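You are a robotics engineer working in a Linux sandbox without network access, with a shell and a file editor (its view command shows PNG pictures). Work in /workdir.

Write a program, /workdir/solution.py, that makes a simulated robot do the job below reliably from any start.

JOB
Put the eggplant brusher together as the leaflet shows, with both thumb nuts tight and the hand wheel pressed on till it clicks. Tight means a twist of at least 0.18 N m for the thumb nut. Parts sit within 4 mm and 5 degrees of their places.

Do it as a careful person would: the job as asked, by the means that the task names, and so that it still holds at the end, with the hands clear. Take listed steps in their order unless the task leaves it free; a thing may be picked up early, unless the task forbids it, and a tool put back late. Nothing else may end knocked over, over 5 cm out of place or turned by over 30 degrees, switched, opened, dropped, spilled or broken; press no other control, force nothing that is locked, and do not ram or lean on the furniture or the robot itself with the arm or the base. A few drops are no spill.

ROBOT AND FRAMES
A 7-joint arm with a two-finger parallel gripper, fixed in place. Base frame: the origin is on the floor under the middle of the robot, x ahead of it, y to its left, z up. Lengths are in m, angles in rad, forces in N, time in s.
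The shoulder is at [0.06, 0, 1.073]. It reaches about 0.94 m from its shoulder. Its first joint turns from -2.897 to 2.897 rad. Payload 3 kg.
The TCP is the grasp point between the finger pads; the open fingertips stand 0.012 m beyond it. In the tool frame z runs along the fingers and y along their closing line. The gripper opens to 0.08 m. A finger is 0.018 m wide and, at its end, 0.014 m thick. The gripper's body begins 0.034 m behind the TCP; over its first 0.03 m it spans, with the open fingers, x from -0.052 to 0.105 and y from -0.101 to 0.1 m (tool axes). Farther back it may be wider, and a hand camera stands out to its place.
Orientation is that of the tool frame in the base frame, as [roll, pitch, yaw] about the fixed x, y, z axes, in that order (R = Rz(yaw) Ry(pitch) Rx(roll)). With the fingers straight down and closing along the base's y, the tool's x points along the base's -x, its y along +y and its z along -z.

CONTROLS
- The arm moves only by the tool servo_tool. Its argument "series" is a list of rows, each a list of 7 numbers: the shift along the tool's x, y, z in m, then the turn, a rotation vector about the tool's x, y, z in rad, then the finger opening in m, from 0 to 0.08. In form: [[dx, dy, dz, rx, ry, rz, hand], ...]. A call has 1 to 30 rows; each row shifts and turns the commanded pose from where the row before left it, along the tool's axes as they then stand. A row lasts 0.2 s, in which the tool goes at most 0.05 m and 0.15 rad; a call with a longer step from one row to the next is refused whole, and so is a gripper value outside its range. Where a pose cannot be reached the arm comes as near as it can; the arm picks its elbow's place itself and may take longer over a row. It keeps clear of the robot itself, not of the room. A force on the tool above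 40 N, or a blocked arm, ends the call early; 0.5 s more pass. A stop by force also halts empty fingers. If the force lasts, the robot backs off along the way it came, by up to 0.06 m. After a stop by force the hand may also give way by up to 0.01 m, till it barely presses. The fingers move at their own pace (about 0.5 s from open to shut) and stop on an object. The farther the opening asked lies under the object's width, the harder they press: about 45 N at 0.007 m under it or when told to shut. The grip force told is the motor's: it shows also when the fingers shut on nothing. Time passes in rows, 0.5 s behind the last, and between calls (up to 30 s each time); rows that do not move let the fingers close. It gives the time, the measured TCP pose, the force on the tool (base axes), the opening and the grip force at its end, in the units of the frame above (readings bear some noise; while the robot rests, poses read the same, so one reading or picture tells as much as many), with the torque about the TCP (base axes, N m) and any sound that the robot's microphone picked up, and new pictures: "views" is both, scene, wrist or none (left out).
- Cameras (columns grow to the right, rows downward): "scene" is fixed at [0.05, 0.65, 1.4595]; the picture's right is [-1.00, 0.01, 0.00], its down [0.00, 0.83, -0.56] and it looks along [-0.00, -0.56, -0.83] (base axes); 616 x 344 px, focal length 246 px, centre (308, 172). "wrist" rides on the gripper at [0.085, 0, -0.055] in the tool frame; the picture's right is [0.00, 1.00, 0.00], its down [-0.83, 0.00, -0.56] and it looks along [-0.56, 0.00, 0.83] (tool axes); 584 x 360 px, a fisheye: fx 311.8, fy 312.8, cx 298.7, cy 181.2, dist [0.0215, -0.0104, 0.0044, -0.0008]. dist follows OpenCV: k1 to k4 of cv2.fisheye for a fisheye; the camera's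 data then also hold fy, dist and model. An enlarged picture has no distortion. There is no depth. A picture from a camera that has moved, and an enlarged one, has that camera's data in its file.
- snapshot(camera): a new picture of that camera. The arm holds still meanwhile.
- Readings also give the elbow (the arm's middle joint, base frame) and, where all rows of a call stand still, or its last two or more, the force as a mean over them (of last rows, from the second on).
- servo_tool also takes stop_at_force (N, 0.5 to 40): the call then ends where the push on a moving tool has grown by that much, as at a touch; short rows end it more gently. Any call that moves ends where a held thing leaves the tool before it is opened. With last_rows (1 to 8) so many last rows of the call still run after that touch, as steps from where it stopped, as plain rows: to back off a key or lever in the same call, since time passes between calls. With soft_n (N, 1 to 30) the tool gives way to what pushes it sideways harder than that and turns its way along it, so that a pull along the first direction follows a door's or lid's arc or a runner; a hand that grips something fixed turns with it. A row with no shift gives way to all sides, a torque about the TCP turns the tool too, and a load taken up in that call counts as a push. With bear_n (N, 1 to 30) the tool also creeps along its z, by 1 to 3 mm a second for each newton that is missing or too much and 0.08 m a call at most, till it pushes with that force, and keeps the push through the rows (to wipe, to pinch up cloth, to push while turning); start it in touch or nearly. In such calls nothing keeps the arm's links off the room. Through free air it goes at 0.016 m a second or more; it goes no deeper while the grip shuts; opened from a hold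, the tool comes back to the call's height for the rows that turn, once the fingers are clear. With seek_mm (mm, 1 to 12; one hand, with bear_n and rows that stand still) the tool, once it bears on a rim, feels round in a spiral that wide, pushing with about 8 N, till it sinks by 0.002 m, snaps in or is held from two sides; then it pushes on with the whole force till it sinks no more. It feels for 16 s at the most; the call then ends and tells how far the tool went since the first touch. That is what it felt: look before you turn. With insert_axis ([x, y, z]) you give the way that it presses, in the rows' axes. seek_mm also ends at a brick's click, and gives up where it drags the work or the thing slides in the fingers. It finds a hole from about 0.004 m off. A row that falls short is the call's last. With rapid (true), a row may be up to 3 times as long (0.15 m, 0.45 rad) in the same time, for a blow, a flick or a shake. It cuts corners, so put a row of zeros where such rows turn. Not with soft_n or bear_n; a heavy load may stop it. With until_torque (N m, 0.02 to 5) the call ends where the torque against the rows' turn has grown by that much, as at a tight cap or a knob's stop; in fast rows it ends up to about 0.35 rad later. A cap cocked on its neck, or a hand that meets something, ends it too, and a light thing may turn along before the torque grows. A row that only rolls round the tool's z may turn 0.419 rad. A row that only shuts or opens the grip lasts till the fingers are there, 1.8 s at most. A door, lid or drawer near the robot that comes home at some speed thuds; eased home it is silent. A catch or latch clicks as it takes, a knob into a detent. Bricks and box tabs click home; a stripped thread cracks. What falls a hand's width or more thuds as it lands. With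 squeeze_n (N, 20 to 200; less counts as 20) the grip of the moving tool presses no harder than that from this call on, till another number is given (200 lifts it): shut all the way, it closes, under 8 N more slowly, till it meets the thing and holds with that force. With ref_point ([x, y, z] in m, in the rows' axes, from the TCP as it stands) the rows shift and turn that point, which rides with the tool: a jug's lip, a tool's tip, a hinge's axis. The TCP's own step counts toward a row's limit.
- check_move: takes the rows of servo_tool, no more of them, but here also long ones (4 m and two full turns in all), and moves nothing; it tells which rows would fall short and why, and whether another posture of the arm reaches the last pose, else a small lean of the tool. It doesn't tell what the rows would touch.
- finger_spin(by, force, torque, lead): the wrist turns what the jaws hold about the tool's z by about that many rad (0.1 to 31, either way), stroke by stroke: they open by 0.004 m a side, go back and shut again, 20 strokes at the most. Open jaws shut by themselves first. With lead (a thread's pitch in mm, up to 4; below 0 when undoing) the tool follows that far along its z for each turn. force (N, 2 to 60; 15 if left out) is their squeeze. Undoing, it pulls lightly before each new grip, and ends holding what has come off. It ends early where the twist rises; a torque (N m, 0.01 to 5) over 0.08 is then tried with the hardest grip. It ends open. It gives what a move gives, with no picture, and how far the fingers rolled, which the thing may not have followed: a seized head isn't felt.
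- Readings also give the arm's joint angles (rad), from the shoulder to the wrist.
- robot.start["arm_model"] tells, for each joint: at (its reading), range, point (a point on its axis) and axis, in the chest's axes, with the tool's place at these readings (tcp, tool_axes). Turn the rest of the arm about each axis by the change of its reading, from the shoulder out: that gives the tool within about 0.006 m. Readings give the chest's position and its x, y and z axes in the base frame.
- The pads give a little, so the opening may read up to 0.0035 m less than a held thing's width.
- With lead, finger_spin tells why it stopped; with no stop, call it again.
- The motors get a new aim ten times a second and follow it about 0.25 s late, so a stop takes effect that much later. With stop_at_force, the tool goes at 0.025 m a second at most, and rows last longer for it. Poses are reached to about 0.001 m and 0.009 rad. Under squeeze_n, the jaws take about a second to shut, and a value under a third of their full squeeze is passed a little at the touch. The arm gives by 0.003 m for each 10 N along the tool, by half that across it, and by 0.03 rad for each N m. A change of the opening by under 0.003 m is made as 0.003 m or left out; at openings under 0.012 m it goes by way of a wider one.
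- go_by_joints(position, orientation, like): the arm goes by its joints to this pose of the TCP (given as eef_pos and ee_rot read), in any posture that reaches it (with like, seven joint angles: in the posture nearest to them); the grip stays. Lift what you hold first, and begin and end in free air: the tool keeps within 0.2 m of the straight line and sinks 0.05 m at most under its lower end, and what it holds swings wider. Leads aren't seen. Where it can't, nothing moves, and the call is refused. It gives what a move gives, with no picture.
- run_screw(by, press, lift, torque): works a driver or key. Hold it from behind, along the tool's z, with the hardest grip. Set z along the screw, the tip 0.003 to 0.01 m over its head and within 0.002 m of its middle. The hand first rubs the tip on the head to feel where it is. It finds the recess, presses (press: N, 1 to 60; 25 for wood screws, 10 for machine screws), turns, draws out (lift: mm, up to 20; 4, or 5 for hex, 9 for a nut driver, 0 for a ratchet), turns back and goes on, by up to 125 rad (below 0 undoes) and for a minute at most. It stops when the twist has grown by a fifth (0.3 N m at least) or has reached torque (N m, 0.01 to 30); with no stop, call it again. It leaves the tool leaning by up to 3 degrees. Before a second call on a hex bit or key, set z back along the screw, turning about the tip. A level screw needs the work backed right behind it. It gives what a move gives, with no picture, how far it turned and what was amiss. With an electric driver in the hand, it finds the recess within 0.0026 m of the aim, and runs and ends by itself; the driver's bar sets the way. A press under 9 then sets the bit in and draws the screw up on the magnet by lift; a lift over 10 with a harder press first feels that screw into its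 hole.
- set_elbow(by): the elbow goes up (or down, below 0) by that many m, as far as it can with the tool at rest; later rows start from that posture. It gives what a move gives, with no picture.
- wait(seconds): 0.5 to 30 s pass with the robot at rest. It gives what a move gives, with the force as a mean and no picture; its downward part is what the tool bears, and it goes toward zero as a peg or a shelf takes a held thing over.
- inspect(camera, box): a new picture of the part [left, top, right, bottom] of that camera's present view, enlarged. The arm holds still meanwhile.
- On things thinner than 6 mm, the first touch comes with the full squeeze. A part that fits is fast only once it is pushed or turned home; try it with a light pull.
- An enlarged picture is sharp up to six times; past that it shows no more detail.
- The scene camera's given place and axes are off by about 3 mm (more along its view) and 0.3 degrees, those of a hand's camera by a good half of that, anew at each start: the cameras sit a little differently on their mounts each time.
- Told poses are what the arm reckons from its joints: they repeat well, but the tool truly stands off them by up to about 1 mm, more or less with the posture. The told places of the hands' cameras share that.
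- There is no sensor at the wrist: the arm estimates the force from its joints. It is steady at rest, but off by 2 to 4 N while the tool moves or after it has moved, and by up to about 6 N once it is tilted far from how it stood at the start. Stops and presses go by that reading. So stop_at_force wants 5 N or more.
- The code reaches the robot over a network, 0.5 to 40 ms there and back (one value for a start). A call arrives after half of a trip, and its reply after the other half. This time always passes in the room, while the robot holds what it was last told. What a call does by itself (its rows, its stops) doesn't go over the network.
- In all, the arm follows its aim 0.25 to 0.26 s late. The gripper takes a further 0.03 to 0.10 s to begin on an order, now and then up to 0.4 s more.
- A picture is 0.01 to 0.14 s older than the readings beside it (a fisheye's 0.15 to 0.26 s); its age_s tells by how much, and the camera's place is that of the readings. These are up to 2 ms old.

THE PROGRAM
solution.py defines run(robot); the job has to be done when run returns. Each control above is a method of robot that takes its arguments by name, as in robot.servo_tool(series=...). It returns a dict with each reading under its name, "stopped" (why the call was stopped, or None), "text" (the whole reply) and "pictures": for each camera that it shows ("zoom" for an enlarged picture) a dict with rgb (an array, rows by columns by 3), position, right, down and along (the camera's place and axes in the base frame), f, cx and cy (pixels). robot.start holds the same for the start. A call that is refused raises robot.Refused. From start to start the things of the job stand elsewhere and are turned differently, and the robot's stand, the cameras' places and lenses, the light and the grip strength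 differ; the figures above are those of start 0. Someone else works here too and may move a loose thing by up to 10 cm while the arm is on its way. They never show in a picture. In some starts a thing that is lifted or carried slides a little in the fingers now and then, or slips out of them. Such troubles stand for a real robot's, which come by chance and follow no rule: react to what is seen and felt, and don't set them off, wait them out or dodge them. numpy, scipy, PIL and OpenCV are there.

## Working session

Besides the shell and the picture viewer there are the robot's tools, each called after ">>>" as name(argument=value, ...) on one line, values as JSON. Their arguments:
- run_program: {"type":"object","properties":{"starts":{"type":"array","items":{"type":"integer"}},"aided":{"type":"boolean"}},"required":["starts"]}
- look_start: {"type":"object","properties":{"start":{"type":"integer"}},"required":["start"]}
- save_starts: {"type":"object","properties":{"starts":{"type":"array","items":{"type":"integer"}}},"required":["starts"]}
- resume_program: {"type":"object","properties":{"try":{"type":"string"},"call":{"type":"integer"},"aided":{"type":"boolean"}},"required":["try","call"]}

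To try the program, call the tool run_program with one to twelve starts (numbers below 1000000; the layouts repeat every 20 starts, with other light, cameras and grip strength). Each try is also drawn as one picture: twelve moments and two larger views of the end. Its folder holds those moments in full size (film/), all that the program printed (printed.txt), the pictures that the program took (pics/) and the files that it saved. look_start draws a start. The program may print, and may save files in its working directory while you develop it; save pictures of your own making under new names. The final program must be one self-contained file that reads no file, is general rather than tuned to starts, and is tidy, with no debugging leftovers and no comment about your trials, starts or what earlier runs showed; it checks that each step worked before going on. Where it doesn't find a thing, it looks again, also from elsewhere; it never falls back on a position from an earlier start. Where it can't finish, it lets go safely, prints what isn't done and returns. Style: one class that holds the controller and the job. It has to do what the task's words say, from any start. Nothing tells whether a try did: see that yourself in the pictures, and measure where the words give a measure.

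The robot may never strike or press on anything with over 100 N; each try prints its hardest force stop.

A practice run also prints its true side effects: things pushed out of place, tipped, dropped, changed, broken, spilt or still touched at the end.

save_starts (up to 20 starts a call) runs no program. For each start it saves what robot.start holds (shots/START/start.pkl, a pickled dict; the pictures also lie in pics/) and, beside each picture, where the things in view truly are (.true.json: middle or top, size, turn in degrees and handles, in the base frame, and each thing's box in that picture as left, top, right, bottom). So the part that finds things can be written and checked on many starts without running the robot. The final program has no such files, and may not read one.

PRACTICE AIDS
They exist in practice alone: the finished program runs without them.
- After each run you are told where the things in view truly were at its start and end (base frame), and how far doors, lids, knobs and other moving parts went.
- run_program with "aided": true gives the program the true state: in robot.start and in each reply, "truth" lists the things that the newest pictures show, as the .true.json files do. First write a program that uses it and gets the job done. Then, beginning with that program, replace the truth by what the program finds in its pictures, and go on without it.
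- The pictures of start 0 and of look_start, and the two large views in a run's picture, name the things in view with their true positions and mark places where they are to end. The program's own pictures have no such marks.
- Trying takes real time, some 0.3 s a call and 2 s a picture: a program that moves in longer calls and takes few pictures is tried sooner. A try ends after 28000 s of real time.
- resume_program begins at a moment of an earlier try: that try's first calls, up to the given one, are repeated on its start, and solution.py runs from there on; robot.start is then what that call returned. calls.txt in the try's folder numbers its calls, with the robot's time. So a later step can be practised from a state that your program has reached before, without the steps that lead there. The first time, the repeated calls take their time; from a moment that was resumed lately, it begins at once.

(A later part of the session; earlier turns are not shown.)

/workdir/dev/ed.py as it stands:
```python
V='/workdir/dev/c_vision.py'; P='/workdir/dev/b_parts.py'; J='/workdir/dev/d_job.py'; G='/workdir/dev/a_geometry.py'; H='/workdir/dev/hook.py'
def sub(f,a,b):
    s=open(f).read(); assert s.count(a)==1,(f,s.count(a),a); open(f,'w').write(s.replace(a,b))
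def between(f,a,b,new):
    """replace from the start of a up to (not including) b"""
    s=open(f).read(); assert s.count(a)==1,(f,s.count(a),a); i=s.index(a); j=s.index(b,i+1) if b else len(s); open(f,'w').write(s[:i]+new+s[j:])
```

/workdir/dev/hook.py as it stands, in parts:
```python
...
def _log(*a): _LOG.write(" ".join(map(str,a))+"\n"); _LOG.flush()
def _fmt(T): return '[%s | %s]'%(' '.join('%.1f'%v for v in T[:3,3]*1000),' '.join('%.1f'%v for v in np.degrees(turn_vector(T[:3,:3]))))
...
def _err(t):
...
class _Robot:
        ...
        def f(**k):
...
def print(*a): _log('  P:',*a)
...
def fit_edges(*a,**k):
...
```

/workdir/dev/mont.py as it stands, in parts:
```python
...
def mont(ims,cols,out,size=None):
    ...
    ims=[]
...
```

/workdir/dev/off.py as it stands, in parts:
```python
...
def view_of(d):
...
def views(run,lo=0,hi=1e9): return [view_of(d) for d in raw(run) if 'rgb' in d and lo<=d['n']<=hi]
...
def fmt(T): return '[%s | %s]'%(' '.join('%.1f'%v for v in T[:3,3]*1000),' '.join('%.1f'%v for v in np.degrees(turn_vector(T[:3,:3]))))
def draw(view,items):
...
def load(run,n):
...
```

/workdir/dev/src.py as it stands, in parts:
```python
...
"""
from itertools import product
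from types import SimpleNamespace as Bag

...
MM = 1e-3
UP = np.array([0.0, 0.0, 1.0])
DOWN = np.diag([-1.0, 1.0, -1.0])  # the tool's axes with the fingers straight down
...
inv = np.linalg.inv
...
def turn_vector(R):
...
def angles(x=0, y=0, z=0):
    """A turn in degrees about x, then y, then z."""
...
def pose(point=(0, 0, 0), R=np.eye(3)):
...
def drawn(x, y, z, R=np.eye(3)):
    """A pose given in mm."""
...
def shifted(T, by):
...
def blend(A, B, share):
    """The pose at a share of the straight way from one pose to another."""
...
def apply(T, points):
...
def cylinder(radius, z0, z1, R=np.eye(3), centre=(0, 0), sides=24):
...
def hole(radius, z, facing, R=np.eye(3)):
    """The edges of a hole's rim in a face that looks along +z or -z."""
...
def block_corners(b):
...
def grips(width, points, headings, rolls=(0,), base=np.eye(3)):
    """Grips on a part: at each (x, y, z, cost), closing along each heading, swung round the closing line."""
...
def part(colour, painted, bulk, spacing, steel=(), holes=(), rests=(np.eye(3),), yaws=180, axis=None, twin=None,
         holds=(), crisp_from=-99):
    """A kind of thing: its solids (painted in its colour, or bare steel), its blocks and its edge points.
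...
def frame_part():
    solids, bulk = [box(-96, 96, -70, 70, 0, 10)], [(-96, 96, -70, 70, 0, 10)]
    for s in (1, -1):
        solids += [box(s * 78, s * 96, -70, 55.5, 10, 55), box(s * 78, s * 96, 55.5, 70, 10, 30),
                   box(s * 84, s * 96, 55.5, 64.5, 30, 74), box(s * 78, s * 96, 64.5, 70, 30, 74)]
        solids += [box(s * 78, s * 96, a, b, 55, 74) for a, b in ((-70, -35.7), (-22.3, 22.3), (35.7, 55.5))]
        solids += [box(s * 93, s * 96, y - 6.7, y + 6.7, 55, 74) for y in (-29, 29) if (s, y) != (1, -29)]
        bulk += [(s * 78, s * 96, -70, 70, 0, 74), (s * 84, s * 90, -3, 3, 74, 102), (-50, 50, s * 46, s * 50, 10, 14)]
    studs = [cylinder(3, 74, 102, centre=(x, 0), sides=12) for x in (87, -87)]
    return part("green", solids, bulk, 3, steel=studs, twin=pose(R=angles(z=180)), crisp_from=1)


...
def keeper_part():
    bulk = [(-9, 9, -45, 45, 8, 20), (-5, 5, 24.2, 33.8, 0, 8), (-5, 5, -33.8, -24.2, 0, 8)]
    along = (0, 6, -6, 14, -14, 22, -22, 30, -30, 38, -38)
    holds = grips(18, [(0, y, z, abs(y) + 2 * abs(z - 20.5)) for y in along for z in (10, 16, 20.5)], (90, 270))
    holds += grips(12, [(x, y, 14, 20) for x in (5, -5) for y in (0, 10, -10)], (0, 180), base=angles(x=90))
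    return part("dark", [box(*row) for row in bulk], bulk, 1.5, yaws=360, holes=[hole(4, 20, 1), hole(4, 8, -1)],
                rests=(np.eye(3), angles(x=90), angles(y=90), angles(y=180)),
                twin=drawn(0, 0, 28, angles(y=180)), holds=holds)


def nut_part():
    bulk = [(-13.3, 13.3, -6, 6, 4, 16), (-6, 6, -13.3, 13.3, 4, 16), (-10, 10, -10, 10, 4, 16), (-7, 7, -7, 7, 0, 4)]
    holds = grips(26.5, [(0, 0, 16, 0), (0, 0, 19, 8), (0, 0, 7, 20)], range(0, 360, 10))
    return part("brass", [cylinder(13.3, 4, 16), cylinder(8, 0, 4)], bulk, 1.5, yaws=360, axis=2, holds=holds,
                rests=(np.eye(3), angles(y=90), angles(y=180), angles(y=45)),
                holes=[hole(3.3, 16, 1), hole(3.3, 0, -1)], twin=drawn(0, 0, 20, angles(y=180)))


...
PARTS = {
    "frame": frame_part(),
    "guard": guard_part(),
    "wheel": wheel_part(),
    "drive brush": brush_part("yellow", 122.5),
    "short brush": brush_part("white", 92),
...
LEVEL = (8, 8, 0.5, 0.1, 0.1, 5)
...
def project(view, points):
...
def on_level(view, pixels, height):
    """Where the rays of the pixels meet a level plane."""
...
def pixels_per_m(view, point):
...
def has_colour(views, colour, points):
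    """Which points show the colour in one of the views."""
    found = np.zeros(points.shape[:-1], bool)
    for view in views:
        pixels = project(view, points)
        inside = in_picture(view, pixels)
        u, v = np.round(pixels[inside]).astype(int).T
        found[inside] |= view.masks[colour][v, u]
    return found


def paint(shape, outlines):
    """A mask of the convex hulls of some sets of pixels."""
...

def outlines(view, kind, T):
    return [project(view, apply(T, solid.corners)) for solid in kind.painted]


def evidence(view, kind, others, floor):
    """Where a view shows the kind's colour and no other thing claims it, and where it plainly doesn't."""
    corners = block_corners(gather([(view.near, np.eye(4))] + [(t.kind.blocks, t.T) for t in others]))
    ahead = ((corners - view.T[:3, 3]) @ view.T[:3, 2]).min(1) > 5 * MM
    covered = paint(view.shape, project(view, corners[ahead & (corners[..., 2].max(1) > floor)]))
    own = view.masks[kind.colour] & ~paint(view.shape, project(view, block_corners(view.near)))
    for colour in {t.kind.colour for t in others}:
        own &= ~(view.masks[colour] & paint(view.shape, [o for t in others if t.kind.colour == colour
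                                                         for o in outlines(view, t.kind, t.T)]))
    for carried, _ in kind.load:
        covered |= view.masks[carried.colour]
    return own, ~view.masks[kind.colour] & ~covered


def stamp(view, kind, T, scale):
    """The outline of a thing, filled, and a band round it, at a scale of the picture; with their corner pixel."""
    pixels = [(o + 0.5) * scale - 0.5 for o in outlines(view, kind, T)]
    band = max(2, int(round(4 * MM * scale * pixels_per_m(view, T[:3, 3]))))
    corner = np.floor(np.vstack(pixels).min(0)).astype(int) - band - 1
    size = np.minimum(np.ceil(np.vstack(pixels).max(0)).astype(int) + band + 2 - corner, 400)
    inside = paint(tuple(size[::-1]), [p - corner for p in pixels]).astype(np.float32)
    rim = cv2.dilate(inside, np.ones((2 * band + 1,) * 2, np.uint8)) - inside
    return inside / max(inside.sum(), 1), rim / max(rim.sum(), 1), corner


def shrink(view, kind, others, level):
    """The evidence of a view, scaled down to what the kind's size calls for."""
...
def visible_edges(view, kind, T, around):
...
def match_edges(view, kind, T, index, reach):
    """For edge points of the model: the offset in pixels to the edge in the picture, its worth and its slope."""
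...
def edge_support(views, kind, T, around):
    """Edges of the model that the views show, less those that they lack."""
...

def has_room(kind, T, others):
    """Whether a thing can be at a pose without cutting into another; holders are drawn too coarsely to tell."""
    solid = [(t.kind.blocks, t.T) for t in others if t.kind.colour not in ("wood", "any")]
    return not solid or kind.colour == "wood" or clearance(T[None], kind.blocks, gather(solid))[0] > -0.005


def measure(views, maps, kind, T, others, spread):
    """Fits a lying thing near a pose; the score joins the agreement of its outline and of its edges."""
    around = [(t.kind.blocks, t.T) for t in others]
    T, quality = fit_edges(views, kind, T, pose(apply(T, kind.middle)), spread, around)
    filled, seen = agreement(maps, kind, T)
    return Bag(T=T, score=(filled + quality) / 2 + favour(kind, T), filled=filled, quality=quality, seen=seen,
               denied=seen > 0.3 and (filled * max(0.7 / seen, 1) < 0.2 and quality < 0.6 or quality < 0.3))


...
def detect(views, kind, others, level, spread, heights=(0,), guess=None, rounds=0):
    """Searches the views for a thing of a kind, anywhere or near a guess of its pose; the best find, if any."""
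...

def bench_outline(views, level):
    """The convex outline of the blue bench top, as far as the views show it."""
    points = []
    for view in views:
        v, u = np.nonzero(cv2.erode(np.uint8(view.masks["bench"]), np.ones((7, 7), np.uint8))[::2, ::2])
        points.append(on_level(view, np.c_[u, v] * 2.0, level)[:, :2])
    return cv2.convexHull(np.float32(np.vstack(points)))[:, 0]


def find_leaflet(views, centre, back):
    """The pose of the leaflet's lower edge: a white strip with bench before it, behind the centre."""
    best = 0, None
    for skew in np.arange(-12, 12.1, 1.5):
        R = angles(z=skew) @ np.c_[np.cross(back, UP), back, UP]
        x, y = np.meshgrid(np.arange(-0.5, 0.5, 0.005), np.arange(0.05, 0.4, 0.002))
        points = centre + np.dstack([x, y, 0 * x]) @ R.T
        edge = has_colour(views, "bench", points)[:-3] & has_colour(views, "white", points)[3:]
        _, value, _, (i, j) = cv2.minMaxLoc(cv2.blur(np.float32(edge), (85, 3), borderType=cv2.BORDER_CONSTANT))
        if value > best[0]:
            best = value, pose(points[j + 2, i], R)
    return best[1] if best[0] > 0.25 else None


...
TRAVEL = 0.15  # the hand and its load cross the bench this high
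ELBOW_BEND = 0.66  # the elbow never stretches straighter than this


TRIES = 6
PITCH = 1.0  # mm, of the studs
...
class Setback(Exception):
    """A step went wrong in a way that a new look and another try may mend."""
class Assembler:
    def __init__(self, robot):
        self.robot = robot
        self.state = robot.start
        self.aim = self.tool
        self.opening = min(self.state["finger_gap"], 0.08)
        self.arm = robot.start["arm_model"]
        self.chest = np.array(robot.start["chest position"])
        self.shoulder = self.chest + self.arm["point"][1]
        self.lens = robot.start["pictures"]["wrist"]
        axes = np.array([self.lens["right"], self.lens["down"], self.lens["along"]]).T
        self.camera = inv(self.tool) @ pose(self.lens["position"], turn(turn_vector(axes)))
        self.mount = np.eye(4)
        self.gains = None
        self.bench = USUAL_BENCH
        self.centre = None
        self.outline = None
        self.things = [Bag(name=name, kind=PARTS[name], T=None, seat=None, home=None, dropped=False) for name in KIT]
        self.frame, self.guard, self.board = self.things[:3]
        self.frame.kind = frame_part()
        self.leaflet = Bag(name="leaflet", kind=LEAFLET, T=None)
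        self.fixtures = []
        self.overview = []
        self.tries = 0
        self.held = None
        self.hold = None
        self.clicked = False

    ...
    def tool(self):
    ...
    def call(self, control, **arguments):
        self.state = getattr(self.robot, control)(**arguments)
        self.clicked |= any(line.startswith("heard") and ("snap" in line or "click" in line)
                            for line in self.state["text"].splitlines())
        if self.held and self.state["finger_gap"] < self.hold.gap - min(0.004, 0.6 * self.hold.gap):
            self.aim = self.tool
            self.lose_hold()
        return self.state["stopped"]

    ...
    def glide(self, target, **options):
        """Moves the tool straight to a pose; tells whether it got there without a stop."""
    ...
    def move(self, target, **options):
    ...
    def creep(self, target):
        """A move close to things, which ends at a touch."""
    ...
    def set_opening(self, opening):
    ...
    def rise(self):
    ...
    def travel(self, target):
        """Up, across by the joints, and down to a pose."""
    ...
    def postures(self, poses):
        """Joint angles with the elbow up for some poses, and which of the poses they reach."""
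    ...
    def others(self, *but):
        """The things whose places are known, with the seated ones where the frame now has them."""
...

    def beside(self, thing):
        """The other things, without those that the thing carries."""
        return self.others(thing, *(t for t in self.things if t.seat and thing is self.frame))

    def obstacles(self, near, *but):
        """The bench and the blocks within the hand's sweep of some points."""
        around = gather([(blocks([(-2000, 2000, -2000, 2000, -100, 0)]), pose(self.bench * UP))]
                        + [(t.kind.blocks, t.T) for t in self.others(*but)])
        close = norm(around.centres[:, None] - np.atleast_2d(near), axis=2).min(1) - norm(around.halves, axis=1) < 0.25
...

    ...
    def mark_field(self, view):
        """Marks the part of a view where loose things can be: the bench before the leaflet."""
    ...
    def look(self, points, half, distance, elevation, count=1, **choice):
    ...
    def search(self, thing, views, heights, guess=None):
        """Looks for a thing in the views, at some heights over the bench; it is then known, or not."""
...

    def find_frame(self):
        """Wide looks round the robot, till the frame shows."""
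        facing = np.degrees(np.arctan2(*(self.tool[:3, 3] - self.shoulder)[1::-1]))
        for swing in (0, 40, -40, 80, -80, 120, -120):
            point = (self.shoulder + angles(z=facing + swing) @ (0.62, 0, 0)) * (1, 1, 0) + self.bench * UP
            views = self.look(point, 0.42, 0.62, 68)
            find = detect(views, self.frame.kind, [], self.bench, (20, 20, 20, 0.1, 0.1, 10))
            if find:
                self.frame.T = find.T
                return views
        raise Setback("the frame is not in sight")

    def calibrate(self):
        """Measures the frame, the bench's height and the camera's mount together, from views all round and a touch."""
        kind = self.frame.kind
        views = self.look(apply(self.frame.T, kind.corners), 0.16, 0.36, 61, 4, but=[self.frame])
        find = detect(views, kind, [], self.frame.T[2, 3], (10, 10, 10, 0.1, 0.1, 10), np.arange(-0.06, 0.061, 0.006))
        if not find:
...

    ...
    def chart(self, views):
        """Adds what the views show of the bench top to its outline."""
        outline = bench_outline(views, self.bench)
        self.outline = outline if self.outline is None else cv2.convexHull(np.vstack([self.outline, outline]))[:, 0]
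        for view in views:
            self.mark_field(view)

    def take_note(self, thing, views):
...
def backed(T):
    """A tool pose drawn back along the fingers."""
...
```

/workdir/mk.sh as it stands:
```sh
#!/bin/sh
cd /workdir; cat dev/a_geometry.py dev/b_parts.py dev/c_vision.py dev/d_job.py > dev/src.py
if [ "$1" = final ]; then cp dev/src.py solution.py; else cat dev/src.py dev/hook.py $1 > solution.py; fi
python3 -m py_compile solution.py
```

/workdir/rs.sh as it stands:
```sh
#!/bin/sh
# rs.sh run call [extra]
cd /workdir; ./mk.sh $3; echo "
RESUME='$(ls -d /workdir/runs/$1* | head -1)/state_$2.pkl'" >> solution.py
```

View /workdir/v/a.png

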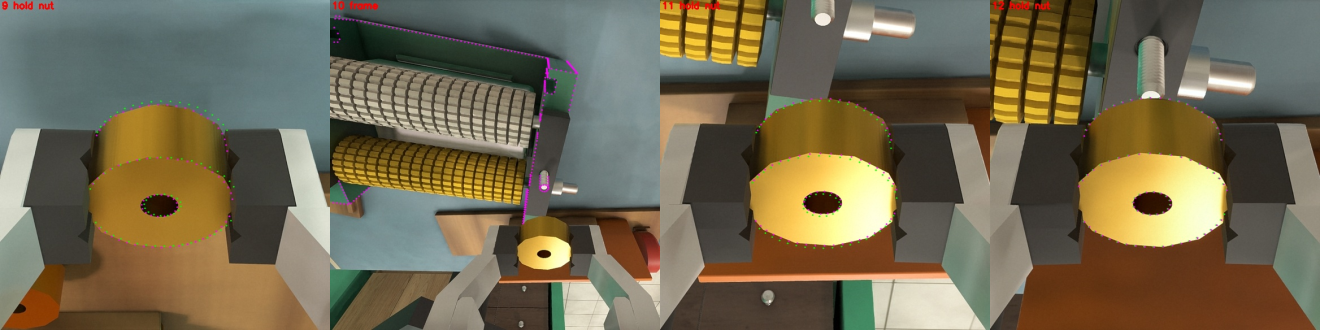

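```bash
cd /workdir && cat > dev/t1.py <<'E'
exec(open('/workdir/dev/off.py').read())
import collections
D=collections.defaultdict(list); sizes={}
for run in sorted(glob.glob('runs/025*'))+glob.glob('runs/023*'):
    rs=pickle.load(open(run+'/views.pkl','rb')); prev=None
    for d in rs:
        for k,v in d['truth'].items(): sizes[k]=v[0]['size']
        if d['held'] and not (prev and prev['held']): D[d['held'][0]].append(d)
        prev=d
pickle.dump(dict(D),open('dev/holds.pkl','wb'))
print(sizes)
for name,ds in D.items():
    kind=PARTS[name]; out=[]
    for d in ds[:16]:
        v=view_of(d); tool=d['tool']; T0=tool@d['held'][1]
        T,q=fit_edges([v],kind,T0,tool,(4,.5,4,1,8,1),[]); e=inv(tool)@T@inv(T0)@tool
        out.append(np.r_[e[:3,3]*1000,np.degrees(turn_vector(e[:3,:3]))[1],q])
    out=np.array(out); print(name,len(out),'mean',np.round(out.mean(0),2),'sd',np.round(out.std(0),2))
    if name=='nut': print(np.round(out,1))
E
python3 dev/t1.py
```

```text
{'brusher frame': [0.192, 0.14, 0.102], 'dirt pan': [0.141, 0.089, 0.022], 'drive brush': [0.042, 0.042, 0.214], 'short brush': [0.042, 0.042, 0.183], 'bearing keeper': [0.018, 0.09, 0.02], 'splash guard': [0.166, 0.005, 0.085], 'thumb nut': [0.027, 0.027, 0.016], 'hand wheel': [0.054, 0.054, 0.019], 'brusher leaflet': [0.42, 0.193, 0.265], 'roller rest': [0.116, 0.15, 0.013], 'fittings board': [0.33, 0.094, 0.024], 'seed packet': [0.052, 0.08, 0.018], 'divider': [0.114, 0.007, 0.082], 'brown mailer': [0.156, 0.098, 0.003], 'mailer leaflet': [0.42, 0.193, 0.265]}
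pan 9 mean [-0.47  0.12  0.25  0.1   0.85] sd [0.4  0.34 0.73 0.4  0.06]
drive brush 7 mean [-0.15 -0.07 -0.49  0.25  0.87] sd [0.13 0.35 0.26 0.32 0.03]
short brush 7 mean [-0.17 -0.05 -0.38  0.19  0.83] sd [0.31 0.39 0.3  0.29 0.07]
keeper 16 mean [-0.27  0.05 -0.19 -0.18  0.82] sd [0.46 0.22 0.92 0.26 0.09]
nut 8 mean [-1.41  0.14  0.88 -1.16  0.85] sd [1.11 0.35 0.79 0.61 0.04]
[[-2.8 -0.4  2.1 -1.6  0.8]
 [-2.4  0.2  1.  -1.4  0.8]
 [-1.3  0.   0.9 -1.3  0.9]
 [ 0.8 -0.  -0.3  0.2  0.8]
 [-1.7 -0.2  1.3 -1.4  0.9]
 [-1.8  0.7  1.1 -1.3  0.9]
 [-2.   0.3  1.4 -1.9  0.9]
 [-0.1  0.5 -0.4 -0.6  0.8]]
wheel 2 mean [ 0.24  0.43 -0.19  0.02  0.71] sd [0.03 0.1  0.14 0.12 0.  ]
guard 2 mean [ 0.24  0.45 -1.01 -0.17  0.68] sd [0.03 0.16 1.04 0.26 0.1 ]
```

```bash
cd /workdir && cat > dev/t1.py <<'E'
exec(open('/workdir/dev/off.py').read())
D=pickle.load(open('dev/holds.pkl','rb'))['nut']; vs=[view_of(d) for d in D]
def test(kind,spins):
    out=[]
    for v in vs:
        tool=v.d['tool']; T0=tool@v.d['held'][1]
        a=np.degrees(np.arctan2(*(inv(T0)@tool)[1::-1,1]))
        fits=[(fit_edges([v],kind,T0@pose(R=angles(z=a+s)),tool,(4,.5,4,1,8,1),[]),s) for s in spins]
        (T,q),s=max(fits,key=lambda f:f[0][1]); e=inv(tool)@T@inv(T0@pose(R=angles(z=a+s)))@tool
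        out.append(np.r_[e[:3,3]*1000,np.degrees(turn_vector(e[:3,:3]))[1],q,s,v.d['held'][1][2,3]*1000])
    return np.array(out)
for sides,R,spins in ((24,13.3,[0]),(24,13.1,[0]),(24,12.95,[0]),(12,13.4,range(0,30,3)),(12,13.2,range(0,30,3)),(16,13.2,np.arange(0,22,2.5))):
    k=part("brass",[cylinder(R,4,16,sides=sides),cylinder(8,0,4)],[(-1,1,-1,1,0,1)],1.5,axis=2,holes=[hole(3.3,16,1)])
    o=test(k,spins); print(sides,R,'mean',np.round(o.mean(0)[:5],2),'sd',np.round(o.std(0)[:5],2),o[:,5])
mont([cv2.resize(v.rgb[:,:,::-1],None,fx=1,fy=1)[100:400,90:390] for v in vs],4,'v/a.png',300); print(vs[0].shape)
E
python3 dev/t1.py
```

```text
24 13.3 mean [-1.4   0.14  0.88 -1.14  0.84] sd [1.1  0.35 0.79 0.58 0.04] [0. 0. 0. 0. 0. 0. 0. 0.]
24 13.1 mean [-0.4   0.14  0.22 -1.27  0.8 ] sd [1.33 0.35 0.94 0.7  0.02] [0. 0. 0. 0. 0. 0. 0. 0.]
24 12.95 mean [ 0.58  0.16 -0.42 -1.24  0.76] sd [1.5  0.38 1.06 0.78 0.03] [0. 0. 0. 0. 0. 0. 0. 0.]
12 13.4 mean [-0.89  0.15  0.56 -1.36  0.86] sd [1.02 0.36 0.7  0.48 0.04] [ 3. 27. 21. 27.  6.  3.  6. 12.]
12 13.2 mean [ 0.25  0.16 -0.19 -1.44  0.81] sd [1.39 0.38 0.98 0.68 0.02] [ 0. 21. 21.  0.  0.  0.  0.  9.]
16 13.2 mean [-0.59  0.14  0.35 -1.41  0.82] sd [1.12 0.37 0.79 0.55 0.03] [20.   5.   0.   7.5  0.  15.   0.   7.5]
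(584, 584)
```

View /workdir/v/a.png

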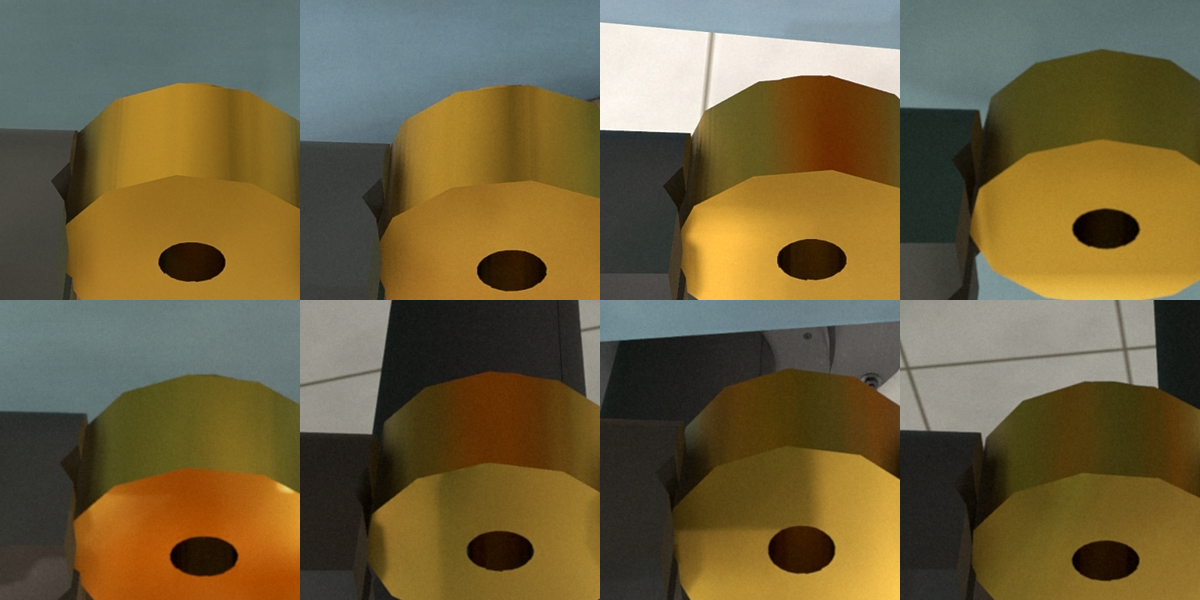

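```bash
cd /workdir && cat > dev/x_drag.py <<'E'

def _asm(self):
    for (x,y),way,spin in (((87,-59),(0,-25,0),0),((-87,-59),(0,40,0),0),((87,-59),(35,0,0),0),((87,-59),(40,15,0),20),((87,-59),(10,25,0),25)):
        F=self.frame.T
        opts=np.array([F@drawn(x,y,68,angles(z=z)@DOWN) for z in (90,270)])
        j,ok=self.postures(opts); g=opts[np.argmin(np.abs(j[:,6]+.78))]
        self.set_opening(0.03); self.travel(shifted(g,0.04*UP)); self.creep(g); self.set_opening(0)
        _log('gap',self.state['finger_gap'],self.state['finger_force'],self.state['force'])
        goal=F@drawn(*way,angles(z=spin)); end=goal@inv(F)@g
        for k in range(1,5):
            r=self.glide(blend(g,end,k/4),step=0.003); _log(r,self.state['force'],self.state['ft_torque'],self.state['finger_gap'],_fmt(inv(self.aim)@self.tool))
        self.set_opening(0.03); self.move(backed(self.aim),step=0.005); self.rise()
        self.frame.T=goal; self.set_opening(0.08)
        views=self.look(apply(goal,self.frame.kind.corners),0.18,0.36,61,2,but=[self.frame])
        self.search(self.frame,views,None,goal); _log('asked',way,spin,'got',_fmt(inv(F)@self.frame.T),_err(self.frame))
Assembler.assemble=_asm
E
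./rs.sh 025_start222 554 dev/x_drag.py
```

```text
(no output)
```

>>> resume_program(try="025_start222", call=554, aided=true)

```text
start 222: the program ran to its end; ended at 1148 s after 4 calls; force stops 0; side effects: br wheel is still touched; picture: runs/027_start222/film.png
truly, at the start (base frame, m): brusher frame middle [0.538, 0.329, 0.791], turned -42.0 degrees; dirt pan middle [0.682, 0.2, 0.751], turned 22.0 degrees; drive brush middle [0.335, 0.477, 0.769], turned -45.0 degrees; short brush middle [0.372, 0.418, 0.769], turned -45.0 degrees; bearing keeper middle [0.258, 0.328, 0.75], turned -133.0 degrees; bearing keeper middle [0.464, 0.247, 0.75], turned -130.0 degrees; splash guard middle [0.499, 0.16, 0.79], turned -45.0 degrees; thumb nut middle [0.355, 0.151, 0.748], turned 43.0 degrees; thumb nut middle [0.585, 0.006, 0.748], turned 81.0 degrees; hand wheel middle [0.551, 0.059, 0.775], turned -135.0 degrees; fittings board middle [0.462, 0.153, 0.752], turned -45.0 degrees
truly, at the end (base frame, m): brusher frame middle [0.537, 0.329, 0.791], turned -42.0 degrees; dirt pan middle [0.538, 0.329, 0.761], turned 138.0 degrees; drive brush middle [0.528, 0.297, 0.801], turned -132.0 degrees; short brush middle [0.557, 0.35, 0.801], turned 48.0 degrees; bearing keeper middle [0.602, 0.27, 0.817], turned -42.0 degrees; bearing keeper middle [0.472, 0.387, 0.817], turned -42.0 degrees; splash guard middle [0.499, 0.16, 0.79], turned -45.0 degrees; thumb nut middle [0.601, 0.27, 0.835], turned -118.0 degrees; thumb nut middle [0.473, 0.387, 0.835], turned -62.0 degrees; hand wheel middle [0.604, 0.23, 0.801], turned 48.0 degrees; fittings board middle [0.462, 0.153, 0.752], turned -45.0 degrees; roller rest middle [0.348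, 0.442, 0.747], turned -45.0 degrees; brusher leaflet middle [0.654, 0.581, 0.873], turned -38.0 degrees; seed packet middle [0.276, 0.565, 0.749], turned -48.0 degrees
truly, parts that move: brown mailer right inner wall turns from 90 (shut) to 0 (open) degrees: -0 at the start, -0 to -0 on the way, -0 at the end; brown mailer right wall top turns from 90 (shut) to 0 (open) degrees: -0 at the start, -0 to -0 on the way, -0 at the end; brown mailer right outer wall turns from 90 (shut) to 0 (open) degrees: -0 at the start, -0 to -0 on the way, -0 at the end; brown mailer right front ear turns from 90 (shut) to 0 (open) degrees: -0 at the start, -0 to -0 on the way, -0 at the end; brown mailer right back ear turns from 90 (shut) to 0 (open) degrees: 0 at the start, 0 to 0 on the way, 0 at the end
=9)
    ~~~~~~~~~^^^^^^^^^^^^^^^^^^^^^^^^^^^^^^^^^^^^^
  File "solution.py", line 820, in move
    raise Setback("the hand was stopped on its way")
<run_path>.Setback: the hand was stopped on its way
```

```bash
cd /workdir && cut -c1-200 runs/027*/log.txt | tail -40
```

```text
Traceback (most recent call last):
  File "solution.py", line 1691, in run
    try: a.assemble()
         ~~~~~~~~~~^^
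  File "solution.py", line 1703, in _asm
    self.set_opening(0.03); self.travel(shifted(g,0.04*UP)); self.creep(g); self.set_opening(0)
                                                             ~~~~~~~~~~^^^
  File "solution.py", line 827, in creep
    self.move(target, step=0.005, stop_at_force=9)
    ~~~~~~~~~^^^^^^^^^^^^^^^^^^^^^^^^^^^^^^^^^^^^^
  File "solution.py", line 820, in move
    raise Setback("the hand was stopped on its way")
<run_path>.Setback: the hand was stopped on its way

calls 558 cpu 1
```

```bash
cd /workdir && sed -i 's/for (x,y),way,spin in .*/for (x,y),way,spin in (((-87,-59),(0,-25,0),0),((87,61),(0,40,0),0),((-87,-59),(35,0,0),0),((87,61),(20,25,0),20),((87,61),(10,15,0),20)):/' dev/x_drag.py && ./rs.sh 025_start222 554 dev/x_drag.py
```

```text
(no output)
```

>>> resume_program(try="025_start222", call=554, aided=true)

```text
start 222: the program ran to its end; ended at 1230 s after 57 calls; force stops 0; side effects: none; picture: runs/028_start222/film.png
truly, at the start (base frame, m): brusher frame middle [0.538, 0.329, 0.791], turned -42.0 degrees; dirt pan middle [0.682, 0.2, 0.751], turned 22.0 degrees; drive brush middle [0.335, 0.477, 0.769], turned -45.0 degrees; short brush middle [0.372, 0.418, 0.769], turned -45.0 degrees; bearing keeper middle [0.258, 0.328, 0.75], turned -133.0 degrees; bearing keeper middle [0.464, 0.247, 0.75], turned -130.0 degrees; splash guard middle [0.499, 0.16, 0.79], turned -45.0 degrees; thumb nut middle [0.355, 0.151, 0.748], turned 43.0 degrees; thumb nut middle [0.585, 0.006, 0.748], turned 81.0 degrees; hand wheel middle [0.551, 0.059, 0.775], turned -135.0 degrees; fittings board middle [0.462, 0.153, 0.752], turned -45.0 degrees
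truly, at the end (base frame, m): brusher frame middle [0.564, 0.322, 0.791], turned -27.0 degrees; dirt pan middle [0.564, 0.322, 0.761], turned 153.0 degrees; drive brush middle [0.564, 0.29, 0.801], turned -117.0 degrees; short brush middle [0.578, 0.348, 0.801], turned 63.0 degrees; bearing keeper middle [0.642, 0.282, 0.817], turned -27.0 degrees; bearing keeper middle [0.486, 0.362, 0.817], turned -27.0 degrees; splash guard middle [0.499, 0.16, 0.79], turned -45.0 degrees; thumb nut middle [0.641, 0.283, 0.835], turned -103.0 degrees; thumb nut middle [0.486, 0.362, 0.835], turned -47.0 degrees; hand wheel middle [0.654, 0.244, 0.801], turned 63.0 degrees; brusher leaflet middle [0.654, 0.581, 0.873], turned -38.0 degrees; fittings board middle [0.462, 0.153, 0.752], turned -45.0 degrees
truly, parts that move: brown mailer right inner wall turns from 90 (shut) to 0 (open) degrees: -0 at the start, -0 to -0 on the way, -0 at the end
                                          ~~~~~~^~~~~~~~~~~~~
ValueError: matmul: Input operand 1 does not have enough dimensions (has 0, gufunc core with signature (n?,k),(k,m?)->(n?,m?) requires 1)
```

```bash
cd /workdir && cut -c1-200 runs/028*/log.txt | tail -40
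```

```text
gap 0.0179 32.9 [0.8, -0.6, 1.3]
True [8.9, 5.3, 0.1] [0.47, -0.05, 0.6] 0.0179 [-3.9 -0.6 0.0 | -0.0 -0.0 -0.9]
True [11.7, 5.6, -1.4] [0.43, 0.16, 0.76] 0.0182 [-4.6 -1.2 -0.1 | 0.1 -0.3 -1.3]
True [12.5, 7.4, -1.2] [0.22, 0.25, 0.86] 0.0188 [-5.2 -1.5 0.0 | 0.1 -0.2 -1.4]
True [14.3, 5.6, 0.9] [0.28, 0.26, 0.84] 0.0193 [-5.0 -1.7 -0.3 | 0.1 -0.2 -1.3]
asked (0, -25, 0) 0 got [-4.0 -12.8 0.2 | -0.1 -0.0 5.1] err [-1.8 -1.2 -0.1]
gap 0.0179 32.9 [0.7, -2.0, 0.1]
True [-16.1, -12.7, 4.4] [0.09, -0.21, 0.8] 0.0182 [5.8 0.0 0.6 | 0.0 0.2 -0.9]
True [-13.6, -12.6, 3.2] [0.01, -0.23, 0.43] 0.0185 [5.2 0.7 2.0 | 0.0 0.4 -0.9]
True [-13.0, -11.5, 0.5] [0.02, -0.1, 0.49] 0.019 [5.7 1.3 2.6 | -0.0 0.4 -0.8]
True [-15.4, -12.4, 2.1] [0.07, 0.08, 0.31] 0.0193 [5.3 1.9 2.7 | 0.0 0.5 -0.6]
asked (0, 40, 0) 0 got [7.3 16.8 0.2 | 0.1 0.0 7.5] err [-1.9 -0.3  0.1]
gap 0.0179 33.1 [1.6, -2.5, -0.9]
True [-16.7, 5.3, 0.0] [0.21, -0.13, 0.22] 0.0179 [-0.8 8.5 -0.3 | -0.1 -0.0 -0.2]
True [-22.9, 4.0, 5.3] [0.07, -0.03, 0.6] 0.0179 [0.1 9.7 -0.3 | -0.1 0.1 -1.3]
True [-18.0, 2.2, 4.8] [0.11, -0.06, 0.97] 0.0182 [0.5 6.9 -0.3 | -0.1 0.2 -1.8]
True [-18.0, 4.1, 2.0] [0.1, -0.2, 0.9] 0.0182 [-0.7 8.5 -0.4 | -0.1 0.2 -1.8]
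Traceback (most recent call last):
  File "solution.py", line 1691, in run
    try: a.assemble()
         ~~~~~~~~~~^^
  File "solution.py", line 1711, in _asm
    self.search(self.frame,views,None,goal); _log('asked',way,spin,'got',_fmt(inv(F)@self.frame.T),_err(self.frame))
                                                                              ~~~~~~^~~~~~~~~~~~~
ValueError: matmul: Input operand 1 does not have enough dimensions (has 0, gufunc core with signature (n?,k),(k,m?)->(n?,m?) requires 1)

calls 611 cpu 3
```

```bash
cd /workdir && cat > dev/t1.py <<'E'
exec(open('/workdir/dev/off.py').read())
a=load('025_start222',554); vs=views('028')[-2:]; G=[T for n,T in vs[0].d['things'] if n=='frame'][0]
F=pose((.5658,.323,.74),angles(z=-27)); k=a.frame.kind; a.frame.T=G; oth=a.beside(a.frame)
maps=[shrink(v,k,oth,a.bench) for v in vs]
for T in (F,G,F@k.twin):
    f=measure(vs,maps,k,T,oth,LEVEL); print(fmt(inv(F)@f.T),'%.2f f%.2f q%.2f seen%.2f'%(f.score,f.filled,f.quality,f.seen),has_room(k,f.T,oth))
om=measure
def measure(*x):
    f=om(*x); print('  start',fmt(inv(F)@x[3]),'->',fmt(inv(F)@f.T),'%.2f f%.2f q%.2f'%(f.score,f.filled,f.quality)); return f
print(a.search(a.frame,vs,None,G))
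ims=[draw(v,[(k,F,(255,0,255))]) for v in vs]+[cv2.cvtColor(np.uint8(m.own*255),8)//2+cv2.cvtColor(np.uint8(m.lacking*255),8)*np.uint8([0,0,1])//2 for m in maps]
mont(ims,4,'v/a.png',330)
E
python3 dev/t1.py
```

```text
[-2.6 -2.8 -0.0 | -0.0 0.0 -0.2] 0.62 f0.39 q0.75 seen0.68 True
[7.4 -2.7 0.1 | -0.0 0.0 -2.1] 0.21 f0.01 q0.31 seen0.65 True
[-2.6 -2.8 -0.0 | 0.0 0.0 179.8] 0.59 f0.37 q0.70 seen0.68 True
  start [8.5 -6.5 0.1 | -0.0 0.0 -2.7] -> [7.4 -2.7 0.1 | -0.0 0.0 -2.1] 0.21 f0.01 q0.31
False
```

View /workdir/v/a.png

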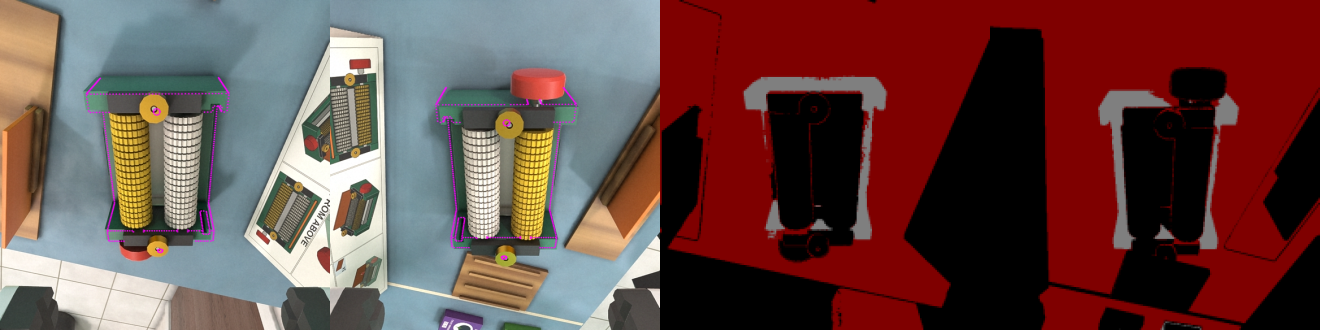

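```bash
cd /workdir && python3 - <<'E'
exec(open('dev/ed.py').read())
# parts
sub(P,'''    return part("green", solids, bulk, 3, steel=studs, twin=pose(R=angles(z=180)), crisp_from=1)''',
'''    holds = grips(18, [(x, y, 70, 0) for x in (87, -87) for y in (-59, 0, 61)], (90, 270))
    return part("green", solids, bulk, 3, steel=studs, twin=pose(R=angles(z=180)), crisp_from=1, holds=holds)''')
sub(P,'''[(x, y, 14, 20) for x in (5, -5) for y in (0, 10, -10)]''','''[(x, y, 14, 20) for x in (8, -8) for y in (0, 10, -10)]''')
sub(P,'''[cylinder(13.3, 4, 16), cylinder(8, 0, 4)]''','''[cylinder(13.2, 4, 16), cylinder(8, 0, 4)]''')
# vision
sub(V,'''    return [project(view, apply(T, solid.corners)) for solid in kind.painted]''',
'''    return [project(view, apply(T @ at, solid.corners)) for piece, at in pieces(kind) for solid in piece.painted]''')
sub(V,'''def outlines(view, kind, T):''','''def pieces(kind):
    """A kind of thing and the parts seated on it, each with its pose."""
    return [(kind, np.eye(4))] + kind.load


def outlines(view, kind, T):''')
between(V,'''    own = view.masks[kind.colour] & ~paint''','''def stamp(''','''    coloured = np.any([view.masks[piece.colour] for piece, _ in pieces(kind)], 0)
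    own = coloured & ~paint(view.shape, project(view, block_corners(view.near)))
    for colour in {t.kind.colour for t in others}:
        own &= ~(view.masks[colour] & paint(view.shape, [o for t in others if t.kind.colour == colour
                                                         for o in outlines(view, t.kind, t.T)]))
    return own, ~coloured & ~covered


''')
between(V,'''    for view in views:
        index = visible_edges(view, kind, T, around)
        if len(index):''','''def has_room''','''    for view, (piece, at) in product(views, pieces(kind)):
        index = visible_edges(view, piece, T @ at, around)
        if len(index):
            reach = max(2.0, 0.8 * MM * pixels_per_m(view, T[:3, 3]))
            _, offset, worth, _ = match_edges(view, piece, T @ at, index, reach)
            total += (worth * (np.abs(offset) < reach) - 0.4).sum()
    return total


''')
sub(V,'''denied=seen > 0.3 and (filled * max(0.7 / seen, 1) < 0.2 and quality < 0.6 or quality < 0.3))''','''denied=seen > 0.3 and filled * max(0.7 / seen, 1) + 2 * quality < 0.65)''')
# job
sub(G,"from itertools import product\n","from itertools import product\n")
sub(J,'''ELBOW_BEND = 0.66  # the elbow never stretches straighter than this


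TRIES''','''ELBOW_BEND = 0.74  # the elbow is never asked to stretch straighter than this
TRIES''')
sub(J,'''        self.mount = np.eye(4)
        self.gains = None
''','''        self.facing = np.degrees(np.arctan2(*(self.tool[:3, 3] - self.shoulder)[1::-1]))
        self.mount = np.eye(4)
        self.gains = None
''')
between(J,'''        self.clicked |= any(''','''        if self.held and self.state''','''        self.clicked |= any(sound in str(self.state.get("heard")) for sound in ("snap", "click"))
''')
between(J,'''    def beside(self, thing):''','''    def obstacles(''','''    def carried(self, thing):
        """A thing, with the parts that are seated on it."""
        return [thing] + [t for t in self.things if t.seat and thing is self.frame]

    def beside(self, thing):
        return self.others(*self.carried(thing))

''')
between(J,'''    def find_frame(self):''','''    def calibrate(''','''    def find_frame(self):
        """Wide looks round the robot, till the frame shows with the bench round it."""
        ring = np.array([angles(z=a)[:, 0] * 0.135 for a in range(0, 360, 10)])
        for swing in (0, 40, -40, 80, -80, 120, -120):
            outward = angles(z=self.facing + swing + 13 * self.tries)[:, 0]
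            self.gains = None
            views = self.look((self.shoulder + 0.62 * outward) * (1, 1, 0) + self.bench * UP, 0.42, 0.62, 68)
            self.chart(views)
            find = detect(views, self.frame.kind, [], self.bench, (20, 20, 20, 0.1, 0.1, 10))
            self.outline = self.gains = None
            if find and find.score > 0.62 and has_colour(views, "bench", apply(find.T, ring)).mean() > 0.25:
                self.frame.T = find.T
                return views
        raise Setback("the frame is not in sight")

''')
sub(J,'''        outline = bench_outline(views, self.bench)
        self.outline = outline if self.outline is None else cv2.convexHull(np.vstack([self.outline, outline]))[:, 0]
        for view in views:
            self.mark_field(view)
''','''        points = [bench_points(v, self.bench) for v in views] + [self.outline] * (self.outline is not None)
        if sum(map(len, points)) > 2:
            self.outline = cv2.convexHull(np.float32(np.vstack(points)))[:, 0]
        for view in views:
            self.mark_field(view)
''')
between(V,'''def bench_outline(''','''def find_leaflet''','''def bench_points(view, level):
    """Where a view shows the blue bench top."""
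    v, u = np.nonzero(cv2.erode(np.uint8(view.masks["bench"]), np.ones((7, 7), np.uint8))[::2, ::2])
    return on_level(view, np.c_[u, v] * 2.0, level)[:, :2]


''')
E
cat > dev/t1.py <<'E'
exec(open('/workdir/dev/off.py').read())
a=load('025_start222',554); vs=views('028')[-2:]; G=[T for n,T in vs[0].d['things'] if n=='frame'][0]
F=pose((.5658,.323,.74),angles(z=-27))@drawn(-2.6,-2.8,0); k=a.frame.kind; a.frame.T=G; oth=a.beside(a.frame)
maps=[shrink(v,k,oth,a.bench) for v in vs]
for v in vs: a.mark_field(v)
for T in (F,G,F@k.twin):
    f=measure(vs,maps,k,T,oth,LEVEL); print(fmt(inv(F)@f.T),'%.2f f%.2f q%.2f seen%.2f'%(f.score,f.filled,f.quality,f.seen),f.denied,edge_support(vs,k,f.T,[]))
for g in (G,None):
    a.frame.T=None; print(a.search(a.frame,vs,None,g),fmt(inv(F)@a.frame.T))
ring = np.array([angles(z=z)[:, 0] * 0.135 for z in range(0, 360, 10)])
for run in sorted(glob.glob('runs/025*')+glob.glob('runs/019*')):
    for d in pickle.load(open(run+'/views.pkl','rb'))[:10]:
        if 'rgb' not in d or d['tool'][2,3]<1.2 or d['things']: continue
        v=view_of(d); a.outline=None; a.leaflet.T=None; a.bench=.74; a.chart([v])
        f=detect([v],PARTS['frame'],[],.74,(20,20,20,.1,.1,10))
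        print(run[-3:],d['n'],f and '%.2f q%.2f ring %.2f %s'%(f.score,f.quality,has_colour([v],'bench',apply(f.T,ring)).mean(),np.round(f.T[:3,3],2)),end=' | ')
E
python3 dev/t1.py
```

```text
[-0.0 -0.0 -0.0 | -0.0 0.0 -0.2] 0.82 f0.78 q0.75 seen2.00 False 1083.5781590104107
[10.0 0.1 0.1 | -0.0 0.0 -2.1] 0.43 f0.46 q0.31 seen2.00 False -260.8668329954147
[0.0 -0.0 -0.0 | 0.0 0.0 179.8] 0.72 f0.65 q0.69 seen1.98 False 594.3350195914505
True [-0.0 -0.1 -0.0 | -0.1 0.0 -0.2]
True [-0.0 -0.1 -0.0 | -0.1 0.0 -0.2]
201 3 0.85 q0.88 ring 0.31 [0.7  0.43 0.74] | 202 3 0.91 q0.82 ring 0.72 [0.54 0.33 0.74] | 203 3 0.95 q0.94 ring 0.53 [0.62 0.47 0.75] | 204 3 None | 204 6 0.89 q0.87 ring 0.72 [0.62 0.5  0.74] | 205 3 0.90 q0.85 ring 0.64 [0.64 0.37 0.74] | 206 3 None | 206 6 0.88 q0.83 ring 0.64 [ 0.43 -0.55  0.74] | 207 3 0.92 q0.88 ring 0.53 [ 0.71 -0.11  0.74] | 208 3 0.91 q0.89 ring 0.69 [0.61 0.49 0.74] | 209 3 0.89 q0.84 ring 0.53 [0.59 0.4  0.74] | 210 3 0.92 q0.84 ring 0.69 [ 0.62 -0.17  0.74] | 221 3 0.87 q0.84 ring 0.58 [0.7  0.43 0.74] | 222 3 0.91 q0.83 ring 0.72 [0.54 0.33 0.74] | 223 3 0.93 q0.89 ring 0.53 [0.62 0.47 0.74] | 224 3 None | 224 21 None | 224 25 None | 224 28 None | 224 32 None | 224 35 0.91 q0.87 ring 0.64 [0.62 0.49 0.74] | 225 3 None | 225 6 0.90 q0.85 ring 0.64 [0.64 0.37 0.74] | 226 3 None | 226 6 None | 226 9 0.88 q0.82 ring 0.58 [ 0.44 -0.55  0.74] | 
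```

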